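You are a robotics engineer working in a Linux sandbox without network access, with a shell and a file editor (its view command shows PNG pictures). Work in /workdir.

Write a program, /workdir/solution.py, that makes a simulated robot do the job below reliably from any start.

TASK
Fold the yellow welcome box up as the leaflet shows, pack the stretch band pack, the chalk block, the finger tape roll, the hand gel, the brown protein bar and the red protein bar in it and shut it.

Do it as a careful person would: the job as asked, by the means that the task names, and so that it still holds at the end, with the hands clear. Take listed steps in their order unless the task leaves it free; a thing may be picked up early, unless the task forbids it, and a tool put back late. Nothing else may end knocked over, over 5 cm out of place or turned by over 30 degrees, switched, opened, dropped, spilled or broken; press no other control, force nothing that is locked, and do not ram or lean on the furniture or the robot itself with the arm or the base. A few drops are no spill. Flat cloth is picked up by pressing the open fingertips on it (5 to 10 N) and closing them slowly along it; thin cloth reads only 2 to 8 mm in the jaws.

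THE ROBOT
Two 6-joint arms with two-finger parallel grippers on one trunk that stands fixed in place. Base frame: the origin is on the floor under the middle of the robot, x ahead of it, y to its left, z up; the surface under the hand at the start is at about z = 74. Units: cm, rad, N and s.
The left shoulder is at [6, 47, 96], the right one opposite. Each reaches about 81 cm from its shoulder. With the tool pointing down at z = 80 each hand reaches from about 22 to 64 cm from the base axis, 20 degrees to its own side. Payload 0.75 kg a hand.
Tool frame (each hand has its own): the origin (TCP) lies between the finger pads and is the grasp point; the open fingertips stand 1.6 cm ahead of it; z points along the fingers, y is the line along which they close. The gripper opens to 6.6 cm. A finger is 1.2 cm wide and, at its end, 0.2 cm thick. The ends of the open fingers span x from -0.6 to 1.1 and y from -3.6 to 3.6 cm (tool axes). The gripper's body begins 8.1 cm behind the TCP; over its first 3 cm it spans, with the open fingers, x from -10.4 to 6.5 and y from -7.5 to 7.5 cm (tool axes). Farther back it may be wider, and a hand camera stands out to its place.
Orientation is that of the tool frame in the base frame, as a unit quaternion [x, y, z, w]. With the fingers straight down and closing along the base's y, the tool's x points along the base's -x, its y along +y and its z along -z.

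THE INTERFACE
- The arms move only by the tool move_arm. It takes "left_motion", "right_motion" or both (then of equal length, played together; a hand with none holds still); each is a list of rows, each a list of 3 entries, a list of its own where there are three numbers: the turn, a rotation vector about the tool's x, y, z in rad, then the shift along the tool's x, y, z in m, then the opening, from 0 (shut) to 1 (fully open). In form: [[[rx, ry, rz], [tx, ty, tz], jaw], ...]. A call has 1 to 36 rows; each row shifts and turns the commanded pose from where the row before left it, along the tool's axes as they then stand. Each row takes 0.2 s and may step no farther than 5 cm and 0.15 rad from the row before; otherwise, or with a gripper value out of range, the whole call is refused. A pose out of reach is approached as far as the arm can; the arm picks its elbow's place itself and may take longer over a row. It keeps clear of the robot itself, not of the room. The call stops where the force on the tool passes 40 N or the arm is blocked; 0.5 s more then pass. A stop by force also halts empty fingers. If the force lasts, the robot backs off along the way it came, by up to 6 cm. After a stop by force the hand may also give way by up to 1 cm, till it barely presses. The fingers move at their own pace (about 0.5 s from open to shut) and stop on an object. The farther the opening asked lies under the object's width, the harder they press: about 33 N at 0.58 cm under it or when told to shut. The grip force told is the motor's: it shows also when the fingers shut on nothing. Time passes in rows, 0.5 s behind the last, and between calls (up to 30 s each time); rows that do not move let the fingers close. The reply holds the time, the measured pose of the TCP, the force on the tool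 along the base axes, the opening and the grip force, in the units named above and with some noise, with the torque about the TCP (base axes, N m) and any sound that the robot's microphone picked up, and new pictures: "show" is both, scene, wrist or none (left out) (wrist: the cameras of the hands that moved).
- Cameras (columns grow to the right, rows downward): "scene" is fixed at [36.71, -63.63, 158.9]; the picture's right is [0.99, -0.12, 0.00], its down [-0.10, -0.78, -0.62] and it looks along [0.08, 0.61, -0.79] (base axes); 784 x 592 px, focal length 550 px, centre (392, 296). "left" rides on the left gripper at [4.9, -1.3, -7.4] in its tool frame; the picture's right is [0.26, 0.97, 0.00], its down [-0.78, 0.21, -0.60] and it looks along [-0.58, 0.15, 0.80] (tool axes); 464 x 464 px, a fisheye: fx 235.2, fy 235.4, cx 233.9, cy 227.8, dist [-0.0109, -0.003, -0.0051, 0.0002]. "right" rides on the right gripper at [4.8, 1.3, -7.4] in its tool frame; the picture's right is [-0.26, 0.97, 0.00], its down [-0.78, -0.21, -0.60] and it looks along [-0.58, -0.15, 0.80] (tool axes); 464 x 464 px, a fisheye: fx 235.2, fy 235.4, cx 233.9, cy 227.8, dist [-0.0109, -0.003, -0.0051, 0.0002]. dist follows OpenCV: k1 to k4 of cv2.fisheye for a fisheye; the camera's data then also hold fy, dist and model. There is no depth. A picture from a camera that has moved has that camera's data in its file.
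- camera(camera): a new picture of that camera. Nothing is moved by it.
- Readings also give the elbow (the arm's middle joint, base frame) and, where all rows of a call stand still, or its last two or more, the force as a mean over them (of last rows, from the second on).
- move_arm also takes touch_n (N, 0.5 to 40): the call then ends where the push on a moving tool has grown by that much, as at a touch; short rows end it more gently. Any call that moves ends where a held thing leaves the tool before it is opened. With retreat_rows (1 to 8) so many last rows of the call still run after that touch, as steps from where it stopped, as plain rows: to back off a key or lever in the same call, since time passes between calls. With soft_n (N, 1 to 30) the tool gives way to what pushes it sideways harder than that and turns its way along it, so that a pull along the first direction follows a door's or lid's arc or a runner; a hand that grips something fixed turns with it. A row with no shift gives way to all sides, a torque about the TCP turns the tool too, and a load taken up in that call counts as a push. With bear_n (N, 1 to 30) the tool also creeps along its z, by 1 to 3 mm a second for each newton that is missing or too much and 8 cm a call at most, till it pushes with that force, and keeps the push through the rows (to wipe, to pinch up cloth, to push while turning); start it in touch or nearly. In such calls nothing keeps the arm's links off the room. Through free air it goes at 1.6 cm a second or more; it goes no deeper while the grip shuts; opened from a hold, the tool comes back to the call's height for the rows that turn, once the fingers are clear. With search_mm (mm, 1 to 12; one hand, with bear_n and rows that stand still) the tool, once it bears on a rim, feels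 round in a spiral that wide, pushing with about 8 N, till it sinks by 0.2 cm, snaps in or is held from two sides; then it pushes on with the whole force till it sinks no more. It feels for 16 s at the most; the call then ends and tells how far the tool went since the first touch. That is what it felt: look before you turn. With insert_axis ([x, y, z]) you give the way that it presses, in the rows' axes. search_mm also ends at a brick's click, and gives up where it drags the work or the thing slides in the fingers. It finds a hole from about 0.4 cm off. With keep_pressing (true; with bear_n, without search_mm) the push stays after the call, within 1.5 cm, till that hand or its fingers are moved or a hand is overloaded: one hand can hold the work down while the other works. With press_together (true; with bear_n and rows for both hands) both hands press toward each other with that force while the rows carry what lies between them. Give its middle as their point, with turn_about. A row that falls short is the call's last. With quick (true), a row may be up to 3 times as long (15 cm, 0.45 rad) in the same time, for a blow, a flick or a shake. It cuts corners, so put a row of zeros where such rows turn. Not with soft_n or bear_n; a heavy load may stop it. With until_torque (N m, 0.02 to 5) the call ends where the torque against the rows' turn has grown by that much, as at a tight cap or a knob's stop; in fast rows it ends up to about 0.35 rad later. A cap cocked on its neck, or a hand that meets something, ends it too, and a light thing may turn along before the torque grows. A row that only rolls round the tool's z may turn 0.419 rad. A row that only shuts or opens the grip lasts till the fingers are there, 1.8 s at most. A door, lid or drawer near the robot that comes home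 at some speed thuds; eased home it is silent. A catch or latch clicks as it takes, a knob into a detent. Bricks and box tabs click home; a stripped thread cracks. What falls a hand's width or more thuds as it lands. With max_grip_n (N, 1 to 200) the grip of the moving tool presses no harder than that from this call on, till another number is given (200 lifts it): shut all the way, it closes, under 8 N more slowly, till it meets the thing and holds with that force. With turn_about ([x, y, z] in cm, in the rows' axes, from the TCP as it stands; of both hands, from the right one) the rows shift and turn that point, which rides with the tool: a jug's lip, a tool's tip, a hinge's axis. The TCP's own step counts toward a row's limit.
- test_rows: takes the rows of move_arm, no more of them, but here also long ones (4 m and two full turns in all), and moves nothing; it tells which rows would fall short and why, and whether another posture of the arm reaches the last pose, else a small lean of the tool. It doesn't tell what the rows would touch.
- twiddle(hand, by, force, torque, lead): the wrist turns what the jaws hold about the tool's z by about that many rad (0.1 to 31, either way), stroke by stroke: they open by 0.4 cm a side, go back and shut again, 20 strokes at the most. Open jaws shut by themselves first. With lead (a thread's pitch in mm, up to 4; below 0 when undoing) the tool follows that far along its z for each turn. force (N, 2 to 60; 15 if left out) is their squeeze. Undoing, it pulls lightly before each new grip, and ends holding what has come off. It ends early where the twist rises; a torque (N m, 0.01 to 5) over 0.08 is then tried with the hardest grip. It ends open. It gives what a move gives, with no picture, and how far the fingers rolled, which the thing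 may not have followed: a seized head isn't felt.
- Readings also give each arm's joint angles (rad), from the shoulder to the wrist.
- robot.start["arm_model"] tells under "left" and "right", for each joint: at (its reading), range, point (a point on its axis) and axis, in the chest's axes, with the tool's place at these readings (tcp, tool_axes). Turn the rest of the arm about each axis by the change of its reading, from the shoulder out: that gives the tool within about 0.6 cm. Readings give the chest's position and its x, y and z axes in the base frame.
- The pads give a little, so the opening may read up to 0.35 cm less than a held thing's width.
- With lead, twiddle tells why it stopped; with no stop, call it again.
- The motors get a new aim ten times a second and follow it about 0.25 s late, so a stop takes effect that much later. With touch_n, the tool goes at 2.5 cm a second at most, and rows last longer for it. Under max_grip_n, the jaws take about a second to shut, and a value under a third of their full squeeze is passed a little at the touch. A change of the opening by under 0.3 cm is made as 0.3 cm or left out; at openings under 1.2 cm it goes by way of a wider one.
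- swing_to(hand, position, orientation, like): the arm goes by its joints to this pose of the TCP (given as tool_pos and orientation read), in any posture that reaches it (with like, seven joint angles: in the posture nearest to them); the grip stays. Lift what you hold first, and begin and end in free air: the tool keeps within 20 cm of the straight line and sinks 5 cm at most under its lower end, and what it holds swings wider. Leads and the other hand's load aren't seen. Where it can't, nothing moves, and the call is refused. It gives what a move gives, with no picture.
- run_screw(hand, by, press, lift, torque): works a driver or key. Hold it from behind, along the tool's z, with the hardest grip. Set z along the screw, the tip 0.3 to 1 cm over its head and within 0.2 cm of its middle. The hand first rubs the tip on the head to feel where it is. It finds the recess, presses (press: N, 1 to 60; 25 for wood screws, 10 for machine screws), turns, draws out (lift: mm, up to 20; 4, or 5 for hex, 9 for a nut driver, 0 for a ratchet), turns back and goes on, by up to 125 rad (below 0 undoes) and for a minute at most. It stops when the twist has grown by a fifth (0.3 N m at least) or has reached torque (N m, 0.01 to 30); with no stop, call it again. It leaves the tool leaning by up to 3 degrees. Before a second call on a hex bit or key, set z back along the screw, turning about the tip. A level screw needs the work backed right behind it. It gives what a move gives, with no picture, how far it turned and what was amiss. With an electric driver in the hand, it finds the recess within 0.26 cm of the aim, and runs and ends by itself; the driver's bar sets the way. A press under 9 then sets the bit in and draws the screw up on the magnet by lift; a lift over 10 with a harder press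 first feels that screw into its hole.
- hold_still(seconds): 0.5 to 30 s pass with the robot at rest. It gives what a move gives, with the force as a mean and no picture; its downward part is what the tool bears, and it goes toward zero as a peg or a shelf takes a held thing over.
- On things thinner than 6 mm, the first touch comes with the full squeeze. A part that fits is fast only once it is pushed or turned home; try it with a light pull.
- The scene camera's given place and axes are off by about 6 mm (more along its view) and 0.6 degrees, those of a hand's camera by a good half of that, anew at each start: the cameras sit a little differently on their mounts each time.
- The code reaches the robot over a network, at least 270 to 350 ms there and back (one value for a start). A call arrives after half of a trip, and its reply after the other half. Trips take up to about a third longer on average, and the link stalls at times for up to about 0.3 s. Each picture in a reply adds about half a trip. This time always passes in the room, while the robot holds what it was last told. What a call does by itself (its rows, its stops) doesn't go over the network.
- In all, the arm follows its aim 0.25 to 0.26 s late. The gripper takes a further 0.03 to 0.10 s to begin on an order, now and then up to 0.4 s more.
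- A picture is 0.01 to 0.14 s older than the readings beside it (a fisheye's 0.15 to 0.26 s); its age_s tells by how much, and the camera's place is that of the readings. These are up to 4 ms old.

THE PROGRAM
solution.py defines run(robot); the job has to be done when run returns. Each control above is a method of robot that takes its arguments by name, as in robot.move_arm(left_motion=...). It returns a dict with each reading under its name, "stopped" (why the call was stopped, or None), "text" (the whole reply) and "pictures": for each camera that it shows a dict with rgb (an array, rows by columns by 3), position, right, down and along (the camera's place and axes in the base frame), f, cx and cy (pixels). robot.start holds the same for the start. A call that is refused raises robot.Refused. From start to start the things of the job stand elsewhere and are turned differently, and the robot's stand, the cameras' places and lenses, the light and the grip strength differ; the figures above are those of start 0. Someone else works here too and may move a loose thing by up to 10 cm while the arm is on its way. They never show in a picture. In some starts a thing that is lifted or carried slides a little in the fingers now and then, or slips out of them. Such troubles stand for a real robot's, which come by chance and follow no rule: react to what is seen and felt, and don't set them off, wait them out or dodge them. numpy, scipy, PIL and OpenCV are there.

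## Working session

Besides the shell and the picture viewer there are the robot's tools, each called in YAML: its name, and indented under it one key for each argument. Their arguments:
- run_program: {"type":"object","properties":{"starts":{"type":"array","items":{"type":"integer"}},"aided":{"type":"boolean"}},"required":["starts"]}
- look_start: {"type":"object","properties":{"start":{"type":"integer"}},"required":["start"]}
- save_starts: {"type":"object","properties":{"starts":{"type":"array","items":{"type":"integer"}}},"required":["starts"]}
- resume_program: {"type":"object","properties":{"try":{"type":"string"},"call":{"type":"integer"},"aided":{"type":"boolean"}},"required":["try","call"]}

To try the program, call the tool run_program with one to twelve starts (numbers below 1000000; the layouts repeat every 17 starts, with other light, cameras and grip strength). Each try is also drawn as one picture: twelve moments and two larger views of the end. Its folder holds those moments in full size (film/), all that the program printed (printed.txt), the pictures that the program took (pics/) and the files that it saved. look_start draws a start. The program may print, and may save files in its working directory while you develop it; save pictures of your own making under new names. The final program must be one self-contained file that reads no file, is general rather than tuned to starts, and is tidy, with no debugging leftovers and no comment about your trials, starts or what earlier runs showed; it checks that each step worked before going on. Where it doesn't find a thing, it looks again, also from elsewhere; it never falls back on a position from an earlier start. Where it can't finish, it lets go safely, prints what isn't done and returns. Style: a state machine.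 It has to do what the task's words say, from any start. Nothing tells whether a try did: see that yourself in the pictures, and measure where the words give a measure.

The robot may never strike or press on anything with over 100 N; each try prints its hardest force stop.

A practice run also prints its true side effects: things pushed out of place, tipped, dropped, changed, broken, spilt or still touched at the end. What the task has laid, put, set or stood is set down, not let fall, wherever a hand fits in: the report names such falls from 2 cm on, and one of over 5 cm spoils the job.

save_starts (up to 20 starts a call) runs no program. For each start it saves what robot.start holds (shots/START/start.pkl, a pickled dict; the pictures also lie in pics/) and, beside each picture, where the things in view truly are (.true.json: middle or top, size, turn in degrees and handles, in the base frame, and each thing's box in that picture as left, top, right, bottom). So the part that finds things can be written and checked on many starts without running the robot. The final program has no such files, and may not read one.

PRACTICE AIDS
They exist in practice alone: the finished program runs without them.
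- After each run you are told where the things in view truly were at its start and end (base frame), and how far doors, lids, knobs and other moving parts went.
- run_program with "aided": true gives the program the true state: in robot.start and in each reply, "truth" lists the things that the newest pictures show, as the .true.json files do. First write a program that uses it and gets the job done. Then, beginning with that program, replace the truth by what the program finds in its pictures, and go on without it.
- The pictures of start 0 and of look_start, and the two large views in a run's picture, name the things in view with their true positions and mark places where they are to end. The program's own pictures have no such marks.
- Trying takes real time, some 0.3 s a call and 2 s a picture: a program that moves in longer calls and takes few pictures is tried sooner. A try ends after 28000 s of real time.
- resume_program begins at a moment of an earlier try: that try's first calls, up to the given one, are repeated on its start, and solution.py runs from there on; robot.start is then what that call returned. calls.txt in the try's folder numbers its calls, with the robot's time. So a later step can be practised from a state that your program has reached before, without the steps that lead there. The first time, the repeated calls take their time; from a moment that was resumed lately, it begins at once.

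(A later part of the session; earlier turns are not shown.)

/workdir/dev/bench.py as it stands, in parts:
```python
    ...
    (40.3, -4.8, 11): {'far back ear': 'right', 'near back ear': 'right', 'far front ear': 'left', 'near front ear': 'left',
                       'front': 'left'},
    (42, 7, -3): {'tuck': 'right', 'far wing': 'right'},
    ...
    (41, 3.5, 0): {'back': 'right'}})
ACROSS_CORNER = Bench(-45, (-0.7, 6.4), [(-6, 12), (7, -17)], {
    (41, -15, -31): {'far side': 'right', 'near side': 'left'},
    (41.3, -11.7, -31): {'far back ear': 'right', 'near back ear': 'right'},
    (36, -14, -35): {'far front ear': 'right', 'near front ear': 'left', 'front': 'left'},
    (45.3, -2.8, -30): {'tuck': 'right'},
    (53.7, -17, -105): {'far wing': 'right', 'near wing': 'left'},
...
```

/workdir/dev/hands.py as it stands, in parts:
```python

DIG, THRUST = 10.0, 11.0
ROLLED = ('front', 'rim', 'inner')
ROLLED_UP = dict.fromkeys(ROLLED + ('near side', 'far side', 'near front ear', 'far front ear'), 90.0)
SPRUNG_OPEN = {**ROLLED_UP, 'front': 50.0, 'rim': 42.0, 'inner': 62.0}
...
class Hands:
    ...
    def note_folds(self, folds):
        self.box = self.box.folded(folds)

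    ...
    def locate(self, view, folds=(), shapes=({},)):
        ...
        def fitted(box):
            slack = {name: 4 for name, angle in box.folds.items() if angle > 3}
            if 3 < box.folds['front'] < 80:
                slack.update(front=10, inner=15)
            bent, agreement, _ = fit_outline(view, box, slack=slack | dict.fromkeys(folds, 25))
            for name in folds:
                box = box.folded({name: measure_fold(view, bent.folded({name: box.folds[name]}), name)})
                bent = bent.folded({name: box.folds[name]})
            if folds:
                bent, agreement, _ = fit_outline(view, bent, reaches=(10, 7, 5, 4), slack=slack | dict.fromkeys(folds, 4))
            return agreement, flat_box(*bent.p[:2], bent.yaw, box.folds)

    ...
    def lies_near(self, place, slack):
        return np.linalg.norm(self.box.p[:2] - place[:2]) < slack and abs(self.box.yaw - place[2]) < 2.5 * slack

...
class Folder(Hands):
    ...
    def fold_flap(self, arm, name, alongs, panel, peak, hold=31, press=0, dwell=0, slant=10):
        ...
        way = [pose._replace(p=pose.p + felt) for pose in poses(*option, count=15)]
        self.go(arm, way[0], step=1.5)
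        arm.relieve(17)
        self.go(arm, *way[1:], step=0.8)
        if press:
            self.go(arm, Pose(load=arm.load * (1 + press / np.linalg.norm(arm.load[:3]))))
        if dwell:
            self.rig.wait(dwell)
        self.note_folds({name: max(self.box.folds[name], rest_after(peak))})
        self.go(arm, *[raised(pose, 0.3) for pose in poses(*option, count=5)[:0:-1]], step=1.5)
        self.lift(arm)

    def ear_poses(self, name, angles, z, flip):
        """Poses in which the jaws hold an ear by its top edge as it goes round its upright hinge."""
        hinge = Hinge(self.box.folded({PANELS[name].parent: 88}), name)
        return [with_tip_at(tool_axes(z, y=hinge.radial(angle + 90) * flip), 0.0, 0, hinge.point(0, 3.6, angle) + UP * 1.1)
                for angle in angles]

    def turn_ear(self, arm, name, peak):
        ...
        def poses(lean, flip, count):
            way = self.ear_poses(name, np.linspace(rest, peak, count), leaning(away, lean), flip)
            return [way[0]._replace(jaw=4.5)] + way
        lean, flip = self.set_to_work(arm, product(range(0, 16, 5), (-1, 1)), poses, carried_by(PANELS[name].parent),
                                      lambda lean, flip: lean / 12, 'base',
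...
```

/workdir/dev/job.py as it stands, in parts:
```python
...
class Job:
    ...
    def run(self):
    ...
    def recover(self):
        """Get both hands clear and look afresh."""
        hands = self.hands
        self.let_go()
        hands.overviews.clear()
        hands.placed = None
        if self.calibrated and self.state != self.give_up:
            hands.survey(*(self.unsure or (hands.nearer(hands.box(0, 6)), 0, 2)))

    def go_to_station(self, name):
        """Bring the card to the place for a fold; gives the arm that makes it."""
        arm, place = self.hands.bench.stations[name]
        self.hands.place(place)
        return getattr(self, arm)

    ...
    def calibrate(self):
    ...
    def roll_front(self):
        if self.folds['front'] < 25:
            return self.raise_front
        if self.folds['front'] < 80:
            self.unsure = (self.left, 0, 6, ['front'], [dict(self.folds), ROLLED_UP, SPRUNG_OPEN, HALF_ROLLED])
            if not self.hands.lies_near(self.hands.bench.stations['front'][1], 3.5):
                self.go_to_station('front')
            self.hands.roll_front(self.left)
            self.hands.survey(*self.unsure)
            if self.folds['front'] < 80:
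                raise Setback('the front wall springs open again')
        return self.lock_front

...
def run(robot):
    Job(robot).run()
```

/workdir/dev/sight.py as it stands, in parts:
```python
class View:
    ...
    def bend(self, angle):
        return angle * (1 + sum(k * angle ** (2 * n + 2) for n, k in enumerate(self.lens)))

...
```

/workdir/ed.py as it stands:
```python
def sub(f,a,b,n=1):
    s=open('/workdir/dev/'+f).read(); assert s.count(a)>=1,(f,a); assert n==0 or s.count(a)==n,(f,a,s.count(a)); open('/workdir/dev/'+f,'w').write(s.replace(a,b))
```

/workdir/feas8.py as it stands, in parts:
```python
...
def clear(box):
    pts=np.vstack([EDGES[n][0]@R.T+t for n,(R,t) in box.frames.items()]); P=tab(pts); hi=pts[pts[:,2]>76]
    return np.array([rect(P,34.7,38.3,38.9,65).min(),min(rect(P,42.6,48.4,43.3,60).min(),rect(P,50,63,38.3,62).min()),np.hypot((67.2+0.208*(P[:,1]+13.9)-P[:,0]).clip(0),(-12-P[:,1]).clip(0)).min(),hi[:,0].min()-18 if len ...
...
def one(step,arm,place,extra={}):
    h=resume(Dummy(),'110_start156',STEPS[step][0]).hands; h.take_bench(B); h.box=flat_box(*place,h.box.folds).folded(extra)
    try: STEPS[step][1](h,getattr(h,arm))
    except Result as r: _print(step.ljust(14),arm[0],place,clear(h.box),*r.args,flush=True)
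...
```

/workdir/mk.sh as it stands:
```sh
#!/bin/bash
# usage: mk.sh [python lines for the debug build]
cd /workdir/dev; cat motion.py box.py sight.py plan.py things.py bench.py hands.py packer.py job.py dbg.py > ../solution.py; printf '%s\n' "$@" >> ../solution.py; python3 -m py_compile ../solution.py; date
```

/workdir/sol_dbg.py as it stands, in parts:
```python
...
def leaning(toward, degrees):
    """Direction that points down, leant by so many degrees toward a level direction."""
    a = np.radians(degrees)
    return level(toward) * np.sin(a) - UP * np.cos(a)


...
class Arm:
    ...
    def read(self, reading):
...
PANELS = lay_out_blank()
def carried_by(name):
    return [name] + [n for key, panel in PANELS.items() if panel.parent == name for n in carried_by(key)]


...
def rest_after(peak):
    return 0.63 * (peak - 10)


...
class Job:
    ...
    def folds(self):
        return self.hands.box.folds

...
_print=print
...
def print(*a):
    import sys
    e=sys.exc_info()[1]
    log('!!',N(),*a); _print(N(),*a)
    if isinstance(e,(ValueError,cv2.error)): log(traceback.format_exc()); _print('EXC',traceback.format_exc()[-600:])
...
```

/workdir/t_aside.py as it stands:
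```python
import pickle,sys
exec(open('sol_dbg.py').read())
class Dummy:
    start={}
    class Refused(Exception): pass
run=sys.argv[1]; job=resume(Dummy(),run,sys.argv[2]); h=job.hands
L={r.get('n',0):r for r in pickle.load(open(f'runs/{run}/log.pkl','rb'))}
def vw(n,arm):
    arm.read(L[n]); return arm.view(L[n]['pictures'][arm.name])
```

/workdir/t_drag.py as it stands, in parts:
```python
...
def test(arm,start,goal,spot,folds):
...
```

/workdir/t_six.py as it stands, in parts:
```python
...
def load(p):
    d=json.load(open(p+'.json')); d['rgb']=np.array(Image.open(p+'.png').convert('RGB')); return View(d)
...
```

View /workdir/v/a.png

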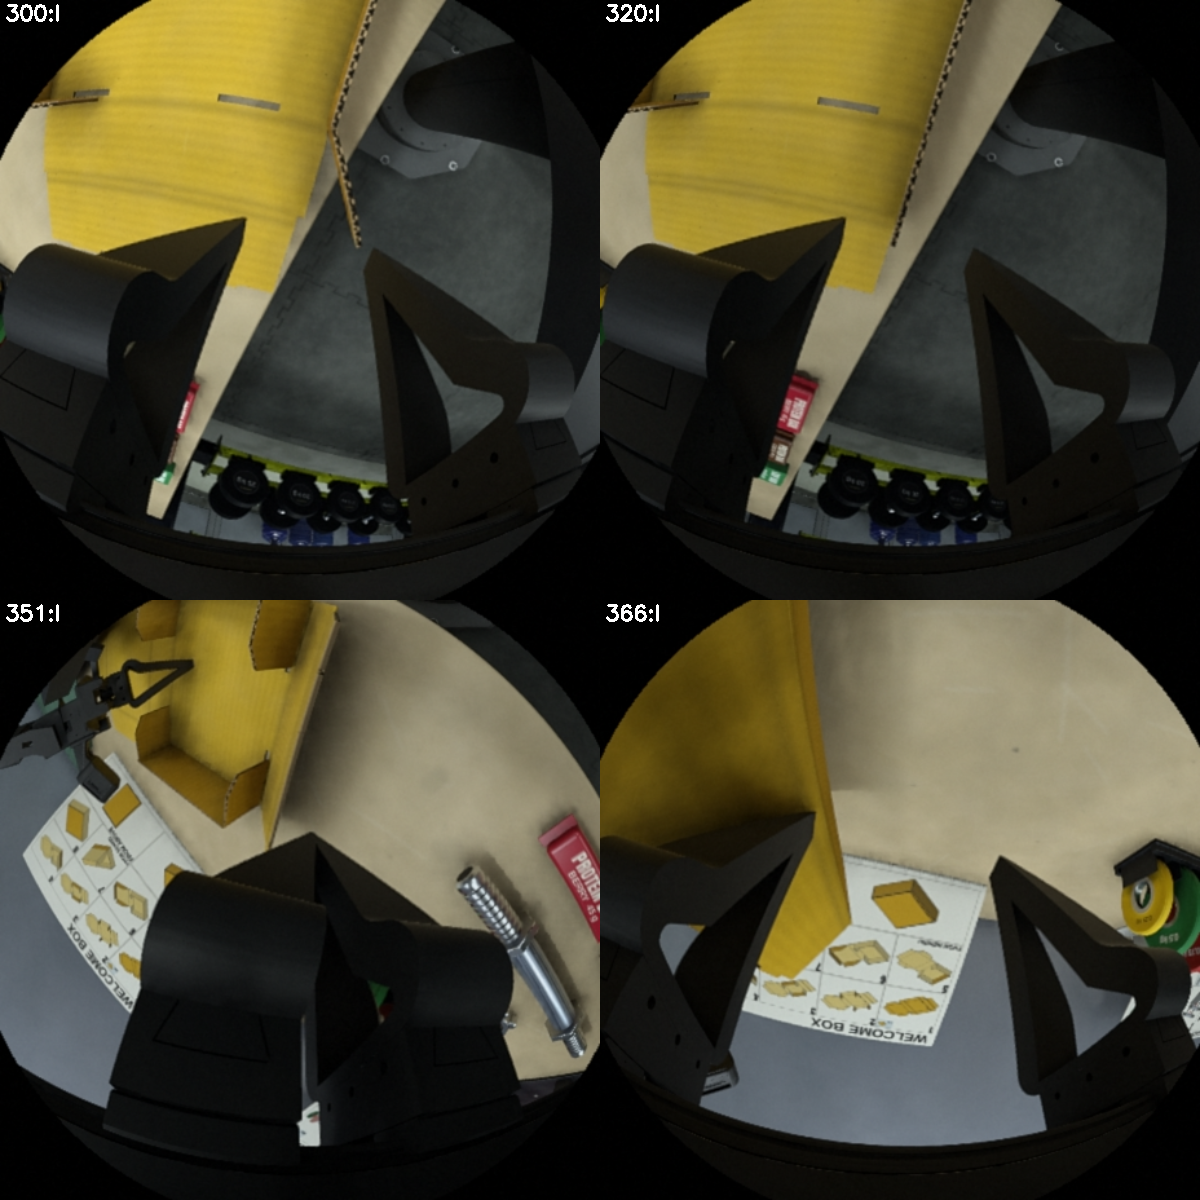

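```bash
cd /workdir && grep ' V ' runs/119_start6/dbg.txt | sed 's/ q [0-9. ]*/ /' | cut -c1-170 | sed -n 5,32p; grep ' V ' runs/110_start156/dbg.txt | sed 's/ q [0-9. ]*/ /' | cut -c1-170 | sed -n 6,22p
```

```text
#201   V [ 40.84 -15.1 ] -32.3 {} T 40.6 -14.7 -31/0 
#215   V [ 40.69 -14.88] -32.9 {'far side': 92} T 40.4 -14.6 -32/0 ffe=-28 fs=91
#221   V [ 40.87 -14.37] -33.3 {} T 40.4 -14.5 -32/0 fbe=-28 ffe=-28 fs=91
#237   V [ 41.08 -14.63] -32.7 {'near side': 90} T 40.6 -14.7 -31/0 fbe=-28 ffe=-28 fs=91 nfe=-30 ns=92
#240   V [ 40.67 -15.21] -32.1 {} T 40.6 -14.7 -31/0 fbe=-28 nfe=-30
#246   V [ 40.97 -11.62] -30.7 {} T 40.7 -11.1 -30/0 fbe=-28 fs=91 nbe=-30 ns=91
#251   V [ 40.97 -11.79] -30.8 {} T 40.7 -11.2 -30/0 fbe=-28 ffe=-28 fs=91 ns=91
#258   V [ 40.84 -11.69] -30.8 {'far back ear': 97} T 40.6 -11.1 -30/0 fbe=90 ffe=-28 fs=90 ns=91
#264   V [ 40.93 -11.66] -30.3 {} T 40.6 -11.2 -30/0 ffe=-28 fs=90 nbe=-30 nfe=-30 ns=91
#271   V [ 41.03 -11.73] -30.9 {'near back ear': 88} T 40.6 -11.1 -30/0 fbe=90 ffe=-28 fs=90 nbe=90 ns=90
#275   V [ 40.78 -11.71] -30.4 {} T 40.6 -11.2 -30/0 fbe=90 nfe=-30 ns=90
#281   V [ 35.13 -14.12] -34.0 {} T 34.9 -13.7 -33/0 fbe=89 fs=90 nbe=90 ns=90
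#287   V [ 35.16 -14.14] -33.7 {} T 34.9 -13.7 -33/0 fbe=89 ffe=-28 fs=90 nfe=-30 ns=90
#294   V [ 35.05 -14.03] -34.3 {'far front ear': 88} T 34.7 -13.7 -33/0 fbe=89 ffe=88 fs=88 nbe=90 ns=90
#300   V [ 34.82 -14.08] -34.2 {} T 34.7 -13.6 -33/0 fbe=89 fs=88 nbe=90 nfe=-30 ns=90
#306   V [ 35.01 -13.74] -34.4 {'near front ear': 0} T 34.8 -13.6 -33/0 fbe=89 ffe=88 fs=88 nbe=90 ns=92
#309   V [ 34.81 -13.99] -33.9 {} T 34.8 -13.6 -33/0 fbe=89 nfe=1 ns=92
#315   V [ 36.37 -14.29] -35.4 {} T 36.1 -13.8 -34/0 fbe=89 ffe=88 nbe=90 ns=92
#320   V [ 36.33 -14.33] -35.0 {} T 36.1 -13.8 -34/0 fbe=89 fs=88 nbe=90 nfe=1 ns=92
#327   V [ 36.2  -14.01] -35.2 {'near front ear': 88} T 36.1 -13.8 -34/0 fbe=89 fs=88 nbe=90 nfe=89 ns=89
#333   V [ 35.79 -13.4 ] -35.6 {} T 36.2 -13.6 -34/0 fbe=89 fs=88 nbe=90 ns=89
#345   V [ 36.37 -13.64] -35.3 {'front': 43} T 36.2 -13.6 -34/0 fbe=89 ffe=88 front=44 inner=7 nbe=90 ns=89 rim=7
#351   V [ 36.14 -12.94] -35.8 {} T 36.3 -13.5 -34/0 fbe=89 fs=88 inner=6 nbe=90 nfe=89 ns=89 rim=7
#366   V [ 31.43 -22.98] -52.8 {'front': 75, 'inner': 90} T 33.7 -22.7 -49/11 ffe=88 fs=88 front=62 inner=7 nbe=89 nfe=89 ns=89 rim=47
#372   V [ 30.96 -23.78] -51.9 {'front': 50, 'inner': 18} T 30.6 -23.5 -50/0 fbe=89 ffe=88 fs=88 front=52 inner=7 nfe=89 ns=92 rim=39
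#375   V [ 30.82 -23.89] -51.1 {} T 30.6 -23.5 -50/0 fbe=89 ffe=88 fs=88 front=52 inner=7 nbe=89 nfe=89 ns=92 rim=39
#381   V [ 35.76 -14.55] -48.4 {} T 35.5 -14.2 -47/0 fbe=89 fs=88 inner=6 nbe=89 nfe=89 ns=92 nw=1
#385   V [ 35.79 -14.21] -48.2 {'front': 50, 'inner': 18} T 35.5 -14.2 -47/0 fbe=89 ffe=88 fs=88 front=49 inner=6 nbe=89 nfe=89 rim=38
#60   V [42.61 -4.05] -20.4 {'far side': 92} T 42.2 -4.0 -20/0 fbe=-22 ffe=-22 fs=90
#66   V [42.62 -4.03] -20.7 {} T 42.3 -4.1 -20/0 fbe=-22 ffe=-22 fs=90
#80   V [42.76 -4.4 ] -20.7 {'near side': 92} T 42.3 -4.3 -20/0 fbe=-22 ffe=-22 fs=90 nbe=-25 nfe=-25 ns=90
#84   V [42.51 -4.37] -20.6 {} T 42.3 -4.3 -20/0 ffe=-22 nbe=-25 nfe=-25
#90   V [41.92 -4.7 ] 9.9 {} T 41.5 -4.7 11/0 fbe=-22 nfe=-25 ns=89
#93   V [41.77 -4.88] 10.4 {} T 41.5 -4.7 11/0 ffe=-22 nfe=-25
#99   V [38.6  -4.93] 12.0 {} T 38.0 -5.0 13/0 fbe=-22 ffe=-22 fs=88 nfe=-25
#102   V [38.28 -5.18] 12.8 {} T 38.0 -5.0 13/0 ffe=-22 nfe=-25
#108   V [40.53 -4.77] 10.8 {} T 40.0 -4.8 12/0 fbe=-22 ffe=-22 nfe=-25
#113   V [40.42 -4.97] 11.1 {} T 40.0 -4.8 12/0 fbe=-22 fs=88 nfe=-25 ns=89
#120   V [40.06 -4.79] 11.6 {'far back ear': 91} T 40.0 -4.8 12/0 fbe=89 fs=90 nfe=-25 ns=89
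#126   V [39.91 -4.83] 12.3 {} T 40.0 -4.9 12/0 ffe=-22 fs=90 nbe=-25 nfe=-25 ns=89
#133   V [40.16 -4.93] 11.6 {'near back ear': 88} T 40.0 -4.9 12/0 ffe=-22 fs=90 nbe=90 ns=89
#139   V [40.24 -5.02] 11.5 {} T 40.1 -4.8 12/0 fbe=89 ffe=-22 fs=90 nbe=90 ns=89
#146   V [40.27 -4.94] 11.5 {'far front ear': 88} T 40.1 -4.8 12/0 fbe=89 ffe=90 fs=90 nbe=90 ns=89
#152   V [40.37 -5.01] 11.5 {} T 40.1 -4.8 12/0 fbe=89 ffe=90 fs=90 nbe=90 nfe=-25 ns=89
#159   V [40.38 -5.03] 11.4 {'near front ear': 88} T 40.1 -4.8 12/0 fbe=89 fs=90 nbe=90 nfe=90 ns=90
```

```bash
cd /workdir && cat feas9.py; python3 - <<'E'
from ed import sub
sub('hands.py',"""        self.note_folds({name: max(self.box.folds[name], rest_after(peak))})
""","""        ears = [child for child in carried_by(name) if child.endswith(' ear')]
        self.note_folds({name: max(self.box.folds[name], rest_after(peak))} | dict.fromkeys(ears, EAR_SPLAY))
""")
sub('hands.py',"DIG, THRUST = 10.0, 11.0\n","DIG, THRUST = 10.0, 11.0\nEAR_SPLAY = -25.0\n")
sub('hands.py',"""            way = self.ear_poses(name, np.linspace(rest, peak, count), leaning(away, lean), flip)
            return [way[0]._replace(jaw=4.5)] + way
""","""            splayed, *way = self.ear_poses(name, [rest, *np.linspace(max(rest, 0), peak, count)], leaning(away, lean), flip)
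            return [way[0]._replace(p=splayed.p, jaw=4.5)] + way
""")
sub('hands.py',"for name, angle in box.folds.items() if angle > 3}","for name, angle in box.folds.items() if abs(angle) > 3}")
sub('hands.py',"""        The front wall is started at its rim, where two creases share the bend.\"\"\"""","""        The front wall is started at its rim, where two creases share the bend. A side splays its ears as it goes over.\"\"\"""")
E
sed -n '/^def measure_fold/,/^def /p' dev/sight.py
```

```text
exec(open('feas8.py').read().split("if __name__")[0])
import ast
for spec in sys.argv[1:]:
    names,places=spec.split('@')
    for n in names.split(','):
        s,a=n.split(':')
        for p in ast.literal_eval(places): one(s.replace('_',' '),{'l':'left','r':'right'}[a],p)
def measure_fold(view, box, name):
    """The fold's angle that best explains the picture; where the picture cannot tell, the one nearest to the model's."""
    moving = carried_by(name)
    open_ground = view.card * (1 - silhouette(view, box, set(PANELS) - set(moving)))
    angles = box.folds[name] + np.arange(-120, 121, 1.5)
    angles = angles[(angles > -1.5) & (angles < 125)]
    scores = [(open_ground * silhouette(view, box.folded({name: angle}), moving)).sum() for angle in angles]
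    return max(0.0, angles[np.argmax(scores - 5 * np.abs(angles - box.folds[name]))])


def search_box(view, box, span, turn):
```

```bash
cd /workdir && python3 - <<'E'
from ed import sub
sub('sight.py',"""    angles = box.folds[name] + np.arange(-120, 121, 1.5)
    angles = angles[(angles > -1.5) & (angles < 125)]
""","""    least, angles = min(box.folds[name], 0.0), box.folds[name] + np.arange(-120, 121, 1.5)
    angles = angles[(angles > least - 1.5) & (angles < 125)]
""")
sub('sight.py',"return max(0.0, angles[np.argmax(","return max(least, angles[np.argmax(")
E
./mk.sh; cp solution.py sol_dbg.py; time python3 feas9.py "front:l@[(40,-6,-15),(40.5,-5.5,-10),(41,-5,-7),(39,-7,-12),(38,-8,-15),(42,-3,-10)]" "roll:l@[(40,-6,-15),(40.5,-5.5,-10),(41,-5,-7),(38.2,-2.8,-5),(40,-3,0),(38,-4,0),(37,-3,5)]" "near_front_ear:l,far_front_ear:l,far_front_ear:r,near_back_ear:r,far_back_ear:r@[(40.5,-5.5,-10),(38,-8,-15)]" 2>&1 | cut -c1-190
```

```text
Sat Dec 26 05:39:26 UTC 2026
front          l (40, -6, -15) [0.  5.7 6.3 9.6] [1.6 1.7 2.9] cost 0.35 [0, 20, 0, 1, 24, 28, 30, 15] tipX 27.0 hold [-0. -5.] [ 1.6  2.7 17.7 31.1  3.5]
front          l (40.5, -5.5, -10) [ 0.   6.5  4.8 10.6] [2.2 1.6 1.6] cost 0.32 [0, 20, 0, 1, 24, 22, 30, 15] tipX 25.5 hold [-0. -5.] [ 2.2  2.7 17.  32.3  3.5]
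front          l (41, -5, -7) [ 0.   6.7  4.1 11.5] [2.5 1.6 2. ] cost 0.38 [0, 20, 0, 1, 32, 10, 90, 15] tipX 24.6 hold [ 1. -5.] [ 2.5  2.7 16.7 33.   3.5]
front          l (39, -7, -12) [0.  7.4 5.  8.9] [1.8 1.7 1.6] cost 0.32 [0, 20, 0, 1, 24, 22, 30, 15] tipX 26.1 hold [-0. -5.] [ 1.8  2.7 16.  31.9  3.5]
front          l (38, -8, -15) [0.  7.1 5.7 7.6] [2.2 1.7 3. ] cost 0.40 [0, 20, 5, 1, 24, 28, 30, 15] tipX 27.0 hold [-0. -5.] [ 2.2  2.8 15.3 32.   3.4]
front          l (42, -3, -10) [ 0.   5.2  6.1 12.1] [2.7 1.6 1.6] cost 0.32 [0, 20, 0, 1, 23, 22, 30, 15] tipX 24.8 hold [-0. -5.] [ 2.7  2.7 18.4 33.   3.5]
roll           l (40, -6, -15) [0.1 6.  6.3 9.6] [3.8 2.1 1.7] cost 0.73 [0, 15, 32, 10, 90, 0] tipX 28.1 hold [ 1. -5.] [ 3.8  5.6 14.1 33.3  3.8]
roll           l (40.5, -5.5, -10) [ 0.   6.8  4.8 10.6] [3.1 1.7 1.5] cost 0.71 [0, 10, 32, 16, 90, 0] tipX 26.7 hold [ 1. -5.] [ 3.1  5.7 14.7 32.9  3.9]
roll           l (41, -5, -7) [ 0.   6.8  4.1 11.5] [3.3 1.7 1.6] cost 0.71 [0, 10, 32, 16, 90, 0] tipX 26.0 hold [ 1. -5.] [ 3.3  5.7 14.7 33.4  3.9]
roll           l (38.2, -2.8, -5) [ 1.4 10.1  7.   8.9] [3.7 1.6 1.8] cost 0.54 [0, 0, 17, 10, 30, 0] tipX 22.3 hold [-1. -7.] [ 4.   5.7 13.6 34.9  3.8]
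roll           l (40, -3, 0) [ 0.6  9.2  4.6 11.2] [3.2 1.7 1.8] cost 0.63 [0, 0, 21, 10, 0, 15] tipX 22.6 hold [-0. -7.] [ 3.5  5.7 13.7 34.5  3.8]
roll           l (38, -4, 0) [ 2.7 11.2  4.8  9.2] [3.5 1.7 1.7] cost 0.63 [0, 0, 19, 10, 0, 15] tipX 21.9 hold [-0. -7.] [ 3.8  5.7 11.7 35.2  3.8]
roll           l (37, -3, 5) [ 4.6 13.1  5.3  7.1] [3.9 1.6 1.6] cost 0.66 [0, 5, 18, 22, 0, 15] tipX 19.2 hold [-1. -5.] [ 5.7  5.7  7.9 38.5  3.9]
near front ear l (40.5, -5.5, -10) [ 0.   6.5  4.8 10.6] [3.8 1.5 1.6] cost 0.75 [0, -1, 32, 34, 90, 15] tipX 23.8 hold [ 1. -6.] [ 4.   7.5  5.7 33.1  8.7]
near front ear l (38, -8, -15) [0.  7.1 5.7 7.6] [3.3 1.3 1.3] cost 0.69 [0, -1, 32, 34, 60, 15] tipX 24.2 hold [ 2. -6.] [ 3.5  7.5  4.8 32.9  8.7]
far front ear  l (40.5, -5.5, -10) [ 0.   6.5  4.8 10.6] none
far front ear  l (38, -8, -15) [0.  7.1 5.7 7.6] none
far front ear  r (40.5, -5.5, -10) [ 0.   6.5  4.8 10.6] none
far front ear  r (38, -8, -15) [0.  7.1 5.7 7.6] none
near back ear  r (40.5, -5.5, -10) [0.  6.5 4.8 9.6] [2.6 2.2 1.6] cost 0.72 [0, 1, 45, 28, -60, -15] tipX 33.7 hold [4. 6.] [ 9.3  7.5  2.6 23.6  8.7]
near back ear  r (38, -8, -15) [0.  7.1 5.7 6.1] [-0.2  1.5 -0. ] cost 0.36 [0, -1, 36, 16, -60, 0] tipX 36.1 hold [2. 3.] [11.9  7.5 -0.2 28.   9. ]
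far back ear   r (40.5, -5.5, -10) [0.  6.5 4.8 9.6] [2.9 1.9 1.8] cost 0.45 [0, 1, 36, 34, -60, 0] tipX 55.0 hold [1. 4.] [ 3.   7.5 20.1 10.9 13. ]
far back ear   r (38, -8, -15) [0.  7.1 5.7 6.1] [5.9 1.8 1.8] cost 0.45 [0, 1, 36, 34, -60, 0] tipX 54.8 hold [1. 4.] [ 6.1  7.5 16.9 11.  13. ]
real	0m46.405s
user	0m45.717s
sys	0m0.205s
```

```bash
cd /workdir && cat > t_drag2.py <<'E'
exec(open('t_drag.py').read().split("S={")[0])
F={n:88 for n in PANELS if n.endswith(' ear') or n.endswith(' side')}|{'front':44,'inner':15}
for a,b,f in (((36,-14,-35),(38,-4,0),F),((37,-5,3),(38,-4,0),F),((37,-5,3),(38,-4,0),F|SPRUNG_OPEN),((36,-8,-15),(38,-4,0),F|SPRUNG_OPEN)):
    _print(a,b)
    for spot in ((7,-17),(7,-22),(0,-22)): _print('  r',spot,*test(h.right,a,b,spot,f))
    for spot in ((0,0),(0,3),(-2,3),(-2,0),(0,-5),(2,3)): _print('  l',spot,*test(h.left,a,b,spot,f))
E
python3 t_drag2.py; python3 - <<'E'
import json,glob
for f in glob.glob('/workdir/shots/6/pics/*.true.json')+glob.glob('/workdir/shots/6/*.true.json'):
    d=json.load(open(f)); 
    for t in (d if isinstance(d,list) else d.get('things',d.get('truth',[]))):
        if 'welcome' not in t['name']: print(f[-25:],t['name'],t.get('centre'),t.get('size'))
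E
```

```text
(36, -14, -35) (38, -4, 0)
  r (7, -17) None [27, 50] [30, 47]
  r (7, -22) None [23, 47] [27, 48]
  r (0, -22) None [20, 41] [21, 41]
  l (0, 0) [40, 0] [ 1.6  2.8  5.6 25.   1. ] [ 9.6  2.8  8.2 33.7 -0.9] False [70, 58] [36, 38]
  l (0, 3) [35, 0] [ 1.3  3.4  8.  24.9  0.9] [10.5  3.4  8.2 35.9 -1.6] False [69, 56] [38, 38]
  l (-2, 3) [30, 0] [ 1.6  3.6  6.8 26.7  0.4] [10.1  3.6  6.6 36.8 -0.7] True [67, 55] [36, 36]
  l (-2, 0) [30, 30] [ 0.8  3.1  4.  26.4  0. ] [ 8.2  3.1  5.9 34.1  0. ] True [68, 58] [34, 36]
  l (0, -5) None [72, 63] [32, 39]
  l (2, 3) None [71, 57] [39, 40]
(37, -5, 3) (38, -4, 0)
  r (7, -17) [10, -30] [11.1  3.7 16.5 10.   5.3] [10.6  3.7 16.7 10.6  5.4] True [46, 47] [45, 45]
  r (7, -22) [10, -30] [12.7  3.7 17.1  6.2  5.2] [12.5  3.7 16.8  7.1  5.3] True [44, 44] [45, 45]
  r (0, -22) [10, -30] [17.1  3.7  9.9 10.9  8.4] [16.6  3.7  9.6 12.2  8.3] True [38, 38] [38, 38]
  l (0, 0) [15, -30] [ 2.3  3.6 10.  28.   3.2] [ 2.7  3.6 11.5 28.2  3. ] True [61, 60] [37, 38]
  l (0, 3) [10, -30] [ 2.9  3.7 10.1 29.   2.3] [ 3.2  3.7 11.8 28.9  2.4] True [58, 58] [37, 38]
  l (-2, 3) [10, -30] [ 3.6  3.7  8.3 30.2  1.7] [ 3.9  3.7  9.9 30.3  1.7] True [57, 57] [35, 36]
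  l (-2, 0) [10, -30] [ 1.7  3.7  8.5 27.9  3.3] [ 2.2  3.7 10.  28.1  3.5] True [60, 59] [35, 36]
  l (0, -5) [25, -30] [ 1.7  3.4  9.8 26.9  3.2] [ 2.2  3.4 10.9 27.3  3.4] True [65, 64] [37, 38]
  l (2, 3) [10, -30] [ 2.2  3.7 12.  27.8  2.4] [ 2.3  3.7 13.8 27.6  2. ] True [59, 59] [39, 40]
(37, -5, 3) (38, -4, 0)
  r (7, -17) [10, -30] [11.1  3.7 16.5 10.   5.3] [10.6  3.7 16.7 10.6  5.3] True [46, 47] [45, 45]
  r (7, -22) [10, -30] [12.7  3.7 17.1  6.2  5.2] [12.5  3.7 16.8  7.1  5.2] True [44, 44] [45, 45]
  r (0, -22) [10, -30] [17.1  3.7  9.9 10.9  8.3] [16.6  3.7  9.6 12.2  8.4] True [38, 38] [38, 38]
  l (0, 0) [10, -30] [ 1.   3.7 10.4 26.6  0.5] [ 1.4  3.7 11.9 26.8  0.2] True [61, 60] [37, 38]
  l (0, 3) [10, 30] [ 2.9  3.7  7.7 31.1 -0.4] [ 3.2  3.7  9.5 30.7 -0.2] True [58, 58] [37, 38]
  l (-2, 3) [10, 30] [ 3.6  3.7  5.7 32.6 -0.4] [ 3.9  3.7  7.5 32.3 -0.2] True [57, 57] [35, 36]
  l (-2, 0) [10, -30] [ 1.7  3.7  8.5 27.9  0.6] [ 2.2  3.7 10.  28.1  0.2] True [60, 59] [35, 36]
  l (0, -5) [25, -30] [ 1.7  3.4  9.8 26.9  1.8] [ 2.2  3.4 10.9 27.3  1.4] True [65, 64] [37, 38]
  l (2, 3) [10, -30] [ 2.2  3.7 12.  27.8 -0.2] [ 2.3  3.7 13.8 27.6 -0.3] True [59, 59] [39, 40]
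(36, -8, -15) (38, -4, 0)
  r (7, -17) [10, -30] [18.   3.7  8.4 11.7  5.8] [ 9.3  3.7 18.2 10.3  4.4] True [36, 49] [37, 47]
  r (7, -22) [10, -30] [20.7  3.7  7.1  9.4  6.1] [10.9  3.7 18.8  6.4  5.2] True [33, 47] [35, 47]
  r (0, -22) [10, 0] [23.8  3.9  1.9 14.8  9.3] [15.2  3.9 13.2 10.3  6.4] True [28, 40] [28, 40]
  l (0, 0) [15, -30] [ 0.5  3.6  9.  26.1  0. ] [ 3.1  3.6 11.6 28.6 -0.2] True [63, 60] [35, 39]
  l (0, 3) [10, 30] [ 0.6  3.7  7.7 28.6 -0.5] [ 3.6  3.7  9.5 31.2  0.1] True [61, 57] [36, 38]
  l (-2, 3) [10, -30] [ 1.7  3.7  8.4 27.9  0.3] [ 4.3  3.7  9.9 30.7 -0.9] True [60, 56] [35, 36]
  l (-2, 0) [15, 0] [ 1.4  3.9  5.5 28.4  0.9] [ 3.6  3.9  8.5 29.9 -1.1] True [62, 59] [34, 36]
  l (0, -5) [30, 0] [ 1.6  3.6  4.7 27.4  1.5] [ 3.5  3.6  9.5 28.2  1.3] True [67, 64] [34, 39]
  l (2, 3) [15, -30] [ 0.9  3.6 11.7 25.8  0.1] [ 4.1  3.6 13.3 29.7 -1.7] True [63, 58] [38, 40]
/pics/000_scene.true.json stretch band pack [58.0, 0.4, 75.0] [8.2, 4.6, 2.1]
/pics/000_scene.true.json chalk block [53.7, -7.7, 75.1] [5.2, 5.2, 2.3]
/pics/000_scene.true.json finger tape roll [64.0, -9.6, 75.2] [4.9, 4.9, 2.4]
/pics/000_scene.true.json hand gel [52.1, -18.4, 75.0] [7.4, 3.4, 2.0]
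/pics/000_scene.true.json brown protein bar [38.8, -1.3, 74.9] [10.8, 3.2, 1.8]
/pics/000_scene.true.json red protein bar [45.5, 1.5, 74.9] [10.8, 3.2, 1.8]
/pics/000_scene.true.json box leaflet [59.5, -46.1, 87.3] [42.0, 19.3, 26.5]
/pics/000_right.true.json stretch band pack [58.0, 0.4, 75.0] [8.2, 4.6, 2.1]
/pics/000_right.true.json chalk block [53.7, -7.7, 75.1] [5.2, 5.2, 2.3]
/pics/000_right.true.json finger tape roll [64.0, -9.6, 75.2] [4.9, 4.9, 2.4]
/pics/000_right.true.json hand gel [52.1, -18.4, 75.0] [7.4, 3.4, 2.0]
/pics/000_right.true.json brown protein bar [38.8, -1.3, 74.9] [10.8, 3.2, 1.8]
/pics/000_right.true.json red protein bar [45.5, 1.5, 74.9] [10.8, 3.2, 1.8]
/pics/000_right.true.json box leaflet [59.5, -46.1, 87.3] [42.0, 19.3, 26.5]
6/pics/000_left.true.json stretch band pack [58.0, 0.4, 75.0] [8.2, 4.6, 2.1]
6/pics/000_left.true.json chalk block [53.7, -7.7, 75.1] [5.2, 5.2, 2.3]
6/pics/000_left.true.json finger tape roll [64.0, -9.6, 75.2] [4.9, 4.9, 2.4]
6/pics/000_left.true.json hand gel [52.1, -18.4, 75.0] [7.4, 3.4, 2.0]
6/pics/000_left.true.json brown protein bar [38.8, -1.3, 74.9] [10.8, 3.2, 1.8]
6/pics/000_left.true.json red protein bar [45.5, 1.5, 74.9] [10.8, 3.2, 1.8]
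6/pics/000_left.true.json box leaflet [59.5, -46.1, 87.3] [42.0, 19.3, 26.5]
```

```bash
cd /workdir && sed -i "s/h.box=flat_box(\*place,h.box.folds).folded(extra)/h.box=flat_box(*place,h.box.folds).folded(extra); h.note_folds({e:-25 for e in PANELS if e.endswith(' ear') and h.box.folds[e]<20 and h.box.folds[PANELS[e].parent]>45})/" feas8.py && (python3 feas9.py "far_front_ear:r@[(36,-14,-35),(38,-14,-35),(40,-13,-33),(41.3,-11.7,-31),(38,-15,-30),(38,-17,-40),(36,-13,-28)]" "far_back_ear:r,near_back_ear:r@[(41.3,-11.7,-31),(41,-15,-31),(39,-14,-33)]" > o0.txt &  python3 feas9.py "near_front_ear:l,front:l@[(35.5,-9.5,-15),(35,-9,-12),(36,-10,-17)]" "roll:l@[(37,-3.5,4),(36,-5,3)]" "far_front_ear:l@[(33,-9,-12),(32,-9,-5)]" > o1.txt; wait); cut -c1-190 o0.txt o1.txt
```

```text
far front ear  r (36, -14, -35) [7.1 6.1 7.6 4.6] [0.5 0.6 1.1] cost 0.40 [0, -1, 12, 16, 0, 0] tipX 48.0 hold [-6.  1.] [ 0.6  7.4 19.9 12.6 11.9]
far front ear  r (38, -14, -35) [6.  4.2 6.4 6.6] [0.8 0.3 0.8] cost 0.84 [5, -1, 12, 22, 0, 0] tipX 49.5 hold [-6.  1.] [ 0.8  7.3 21.2 11.3 11.5]
far front ear  r (40, -13, -33) [4.  2.3 5.4 8.6] [0.4 0.3 1. ] cost 1.26 [10, -1, 11, 22, 0, 0] tipX 49.8 hold [-6. -1.] [ 0.4  7.1 22.4 11.3 10.8]
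far front ear  r (41.3, -11.7, -31) [2.2 2.2 5.2 9.9] [0.3 0.3 1.2] cost 1.70 [15, -1, 10, 22, 0, 0] tipX 49.4 hold [-6. -3.] [ 0.3  6.8 22.9 11.8 10.1]
far front ear  r (38, -15, -30) [6.6 5.  3.9 6.7] [0.8 0.2 1.2] cost 0.84 [5, -1, 12, 22, 0, 0] tipX 49.1 hold [-6.  1.] [ 0.8  7.3 21.  11.9 11.4]
far front ear  r (38, -17, -40) [8.1 6.5 6.5 6.5] [1.  0.3 0.2] cost 0.45 [0, -1, 13, 22, 0, 0] tipX 52.7 hold [-6.  3.] [ 1.2  7.4 22.   7.9 11.9]
far front ear  r (36, -13, -28) [5.5 7.5 6.1 4.7] [0.9 0.5 0.8] cost 0.81 [5, -1, 12, 16, 0, 0] tipX 45.8 hold [-6.  1.] [ 0.9  7.3 19.  15.2 11.4]
far back ear   r (41.3, -11.7, -31) [2.2 2.2 5.2 5. ] [6.1 1.5 2.5] cost 0.54 [0, 1, 38, 34, -60, 0] tipX 59.2 hold [1. 6.] [ 7.8  7.4 16.6  6.1 11.9]
far back ear   r (41, -15, -31) [5.2 2.  2.5 4.7] [3.9 1.1 5.4] cost 0.60 [0, 1, 15, 16, -30, 0] tipX 61.3 hold [-6.  7.] [ 9.2  7.4 16.3  3.9 11.9]
far back ear   r (39, -14, -33) [5.4 3.4 5.1 2.5] [6.3 1.8 3.5] cost 0.71 [0, 1, 23, 22, 30, -15] tipX 58.9 hold [-4.  7.] [10.3  7.4 14.   6.3 11.9]
near back ear  r (41.3, -11.7, -31) [2.2 2.2 5.2 5. ] [0.7 1.5 0.9] cost 0.54 [0, -1, 38, 34, -60, 0] tipX 35.8 hold [1. 6.] [11.2  7.4  0.7 26.6  9. ]
near back ear  r (41, -15, -31) [5.2 2.  2.5 4.7] [0.4 0.6 0.7] cost 0.63 [0, -1, 30, 34, 30, -15] tipX 37.9 hold [-1.  5.] [13.2  7.4  0.4 24.5  9. ]
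near back ear  r (39, -14, -33) [5.4 3.4 5.1 2.5] none
near front ear l (35.5, -9.5, -15) [2.1 9.4 5.9 5.1] [1.6 1.4 1.3] cost 0.69 [0, -1, 32, 40, 90, 15] tipX 22.2 hold [ 1. -4.] [ 3.3  7.4  1.6 33.7  8.7]
near front ear l (35, -9, -12) [ 2.4 10.9  5.5  4.9] [0.4 0.5 0.5] cost 0.56 [0, -1, 40, 10, 60, 15] tipX 21.3 hold [ 4. -3.] [ 3.6  7.4  0.4 34.5  8.7]
near front ear l (36, -10, -17) [2.  8.4 5.7 5.4] [2.5 1.4 1.4] cost 0.69 [0, -1, 33, 40, 90, 15] tipX 23.1 hold [ 1. -4.] [ 2.9  7.4  2.5 32.9  8.7]
front          l (35.5, -9.5, -15) [2.1 9.4 5.9 5.1] [1.6 1.8 2.9] cost 0.35 [0, 20, 0, 1, 23, 28, 30, 15] tipX 26.3 hold [-0. -5.] [ 1.6  2.7 13.4 31.8  3.5]
front          l (35, -9, -12) [ 2.4 10.9  5.5  4.9] [2.4 1.5 1.7] cost 0.32 [0, 20, 0, 1, 23, 22, 30, 15] tipX 24.7 hold [-0. -5.] [ 2.4  2.7 12.1 33.3  3.5]
front          l (36, -10, -17) [2.  8.4 5.7 5.4] [1.7 1.7 3.1] cost 0.40 [0, 20, 5, 1, 24, 28, 30, 15] tipX 27.7 hold [-0. -5.] [ 1.7  2.8 13.9 31.4  3.4]
roll           l (37, -3.5, 4) [ 4.4 12.9  5.   7.3] [3.9 1.6 1.6] cost 0.66 [0, 5, 19, 22, 0, 15] tipX 19.7 hold [-1. -5.] [ 5.4  5.7  8.3 38.2  3.9]
roll           l (36, -5, 3) [ 5.4 13.8  4.5  6.6] [3.9 1.6 1.8] cost 0.68 [0, 10, 19, 16, 0, 15] tipX 20.2 hold [-1. -5.] [ 5.5  5.7  6.8 38.4  3.9]
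far front ear  l (33, -9, -12) [ 4.3 12.4  6.7  2.9] [0.3 2.  0.6] cost 1.61 [15, -1, 20, 16, 60, 0] tipX 36.5 hold [-0. -3.] [ 0.3  6.6 14.1 26.8 10.2]
far front ear  l (32, -9, -5) [ 7.4 14.1  5.1  2.1] [1.6 1.4 2. ] cost 1.70 [15, -1, 18, 16, 60, 0] tipX 33.8 hold [-1. -5.] [ 1.6  6.7 12.2 28.9 10.5]
```

```bash
cd /workdir && cat > t_drag2.py <<'E'
exec(open('t_drag.py').read().split("S={")[0])
S={'far side':88,'near side':88}|{n:-25 for n in PANELS if n.endswith(' ear')}; E={**S,'far back ear':88,'near back ear':88}
A={n:88 for n in PANELS if n.endswith(' ear') or n.endswith(' side')}; F=A|{'front':44,'inner':15}
for a,b,f in (((40.5,-15.5,-50),(41,-15,-31),{}),((41,-15,-31),(41.3,-11.7,-31),S),((41.3,-11.7,-31),(36,-14,-35),E),((35,-14,-35),(36.2,-10.3,-18),A),((36.2,-10.3,-18),(37,-3.5,4),F)):
    _print(a,b)
    for spot in ((7,-17),(8,-15),(8,-12.5)): _print('  r',spot,*test(h.right,a,b,spot,f))
    for spot in ((0,0),(0,2),(-1,2)) if f is F else ((-6,12),(-4,16),(-3,13)): _print('  l',spot,*test(h.left,a,b,spot,f))
E
python3 t_drag2.py
```

```text
(40.5, -15.5, -50) (41, -15, -31)
  r (7, -17) [10, -30] [23.2  3.7  2.1 13.4  inf] [18.1  3.7 12.   5.3  inf] True [29, 36] [30, 40]
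  r (8, -15) [10, -30] [21.8  3.7  4.4 12.1  inf] [16.5  3.7 13.8  4.9  inf] True [31, 39] [33, 42]
  r (8, -12.5) [10, -30] [20.   3.7  6.5 11.6  inf] [15.1  3.7 14.8  5.8  inf] True [34, 41] [35, 43]
  l (-6, 12) [25, -30] [ 1.8  3.4 17.5 25.4  inf] [ 5.5  3.4 13.2 31.   inf] True [65, 60] [47, 41]
  l (-4, 16) [35, -30] [ 2.4  2.9 17.8 23.5  inf] [ 7.7  2.9 15.7 31.2  inf] True [67, 60] [51, 45]
  l (-3, 13) [35, -30] [ 1.9  2.9 16.7 23.   inf] [ 6.2  2.9 15.5 29.3  inf] True [68, 62] [49, 44]
(41, -15, -31) (41.3, -11.7, -31)
  r (7, -17) [10, -30] [19.2  3.7 10.4  6.1  4.5] [17.4  3.7 10.5  9.3  4.4] True [35, 37] [38, 39]
  r (8, -15) [10, -30] [17.7  3.7 12.3  5.6  2.7] [15.9  3.7 12.3  8.8  2.6] True [37, 39] [40, 41]
  r (8, -12.5) [10, -30] [16.3  3.7 13.4  6.2  1.5] [14.4  3.7 13.5  9.4  1.5] True [39, 42] [41, 42]
  l (-6, 12) [15, 0] [ 1.9  3.9 14.1 26.4  1.4] [ 4.5  3.9 14.7 29.6  1.8] True [61, 57] [42, 42]
  l (-4, 16) [15, -30] [ 1.7  3.6 18.4 26.   2.9] [ 4.1  3.6 18.7 29.5  3.2] True [62, 58] [46, 46]
  l (-3, 13) [20, -30] [ 1.6  3.5 17.4 25.5  1.6] [ 4.1  3.5 17.7 29.   1.6] True [64, 60] [45, 46]
(41.3, -11.7, -31) (36, -14, -35)
  r (7, -17) [10, -30] [16.6  3.7 12.1  8.   5.1] [23.7  3.7  2.1 12.7  6.2] True [38, 28] [40, 30]
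  r (8, -15) [10, -30] [15.1  3.7 13.9  7.5  3.1] [22.1  3.7  4.1 12.1  5.4] True [41, 31] [42, 32]
  r (8, -12.5) [20, -30] [16.1  3.5 13.6  8.8  1.5] [23.   3.5  4.1 13.   4.1] False [43, 33] [43, 34]
  l (-6, 12) [10, -30] [ 2.7  3.7 16.6 27.8  1.8] [ 3.4  3.7 10.5 29.4  1.3] True [58, 57] [43, 37]
  l (-4, 16) [10, -30] [ 2.2  3.7 20.2 27.3  4.4] [ 3.   3.7 14.2 28.4  2.8] True [59, 58] [47, 41]
  l (-3, 13) [15, -30] [ 2.2  3.6 19.1 26.8  3. ] [ 2.9  3.6 12.9 28.2  1.3] True [61, 60] [47, 40]
(35, -14, -35) (36.2, -10.3, -18)
  r (7, -17) None [27, 38] [29, 39]
  r (8, -15) [10, -30] [22.8  3.7  3.2 12.4  5.4] [15.2  3.7 12.4  9.9  2.8] True [30, 40] [31, 41]
  r (8, -12.5) [10, -30] [21.1  3.7  4.7 12.7  3.2] [13.9  3.7 12.9 11.3  0.3] True [32, 42] [33, 41]
  l (-6, 12) [30, -30] [ 7.8  3.1  9.7 33.7  1. ] [12.7  3.1  5.6 40.5  2. ] False [58, 51] [38, 34]
  l (-4, 16) [10, -30] [ 2.3  3.7 15.1 27.4  4.4] [ 8.5  3.7  9.8 36.2  3.9] True [59, 50] [42, 36]
  l (-3, 13) [15, -30] [ 2.3  3.6 13.7 27.3  2.3] [ 7.9  3.6  9.7 35.   2.9] True [61, 53] [41, 37]
(36.2, -10.3, -18) (37, -3.5, 4)
  r (7, -17) [10, -30] [19.8  3.7  7.6 10.1  6. ] [ 8.3  3.7 18.6 11.3  3.6] True [34, 50] [36, 47]
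  r (8, -15) [10, -30] [18.2  3.7  9.3  9.9  5.4] [ 7.   3.7 19.2 12.4  1.6] True [36, 52] [38, 48]
  r (8, -12.5) [15, 30] [18.1  3.6 10.5 10.8  4.1] [ 7.5  3.6 19.5 13.6 -0.6] True [38, 53] [39, 47]
  l (0, 0) [25, 30] [ 1.   3.4  6.1 26.7  1.6] [ 6.7  3.4  7.1 33.1  1.3] True [66, 58] [36, 37]
  l (0, 2) [25, 0] [ 1.8  3.7  7.9 27.7  1.1] [ 8.   3.7  7.9 34.8  0.9] True [65, 56] [37, 37]
  l (-1, 2) [20, 30] [ 1.2  3.5  6.3 28.   1.6] [ 7.1  3.5  6.1 35.   1.7] True [64, 56] [36, 36]
```

```bash
cd /workdir && python3 - <<'E'
from ed import sub
sub('bench.py',"[(-6, 12), (7, -17)]","[(-4, 16), (8, -15.5)]")
sub('bench.py',"""    (36, -14, -35): {'far front ear': 'right', 'near front ear': 'left', 'front': 'left'},
""","""    (36, -14, -35): {'far front ear': 'right', 'near front ear': 'left'},
    (36.2, -10.3, -18): {'front': 'left'},
    (37, -3.5, 4): {'rim': 'left'},
""")
sub('bench.py',"""                       'front': 'left'},""","""                       'front': 'left', 'rim': 'left'},""")
sub('job.py',"""            if not self.hands.lies_near(self.hands.bench.stations['front'][1], 3.5):
                self.go_to_station('front')
""","""            if not self.hands.lies_near(self.hands.bench.stations['rim'][1], 3.5):
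                self.go_to_station('rim')
""")
sub('job.py',"""        hands.overviews.clear()
        return self.crease_sides
""","""        hands.overviews.clear()
        return self.fetch_blank

    def fetch_blank(self):
        \"\"\"The arms' errors change with their posture, so they are measured again where the folding is done.\"\"\"
        self.go_to_station('far side')
        self.hands.calibrate()
        return self.crease_sides
""")
E
cat > /tmp/scr.txt <<'E'
def SCRIPT(job):
    job.state=job.fetch_blank; job.run()
E
./mk.sh "RESUME=('118_start6','crease_sides')" "STOP_AT='raise_back'" "TRIES=3" "$(cat /tmp/scr.txt)"
```

```text
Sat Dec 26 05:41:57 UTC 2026
```

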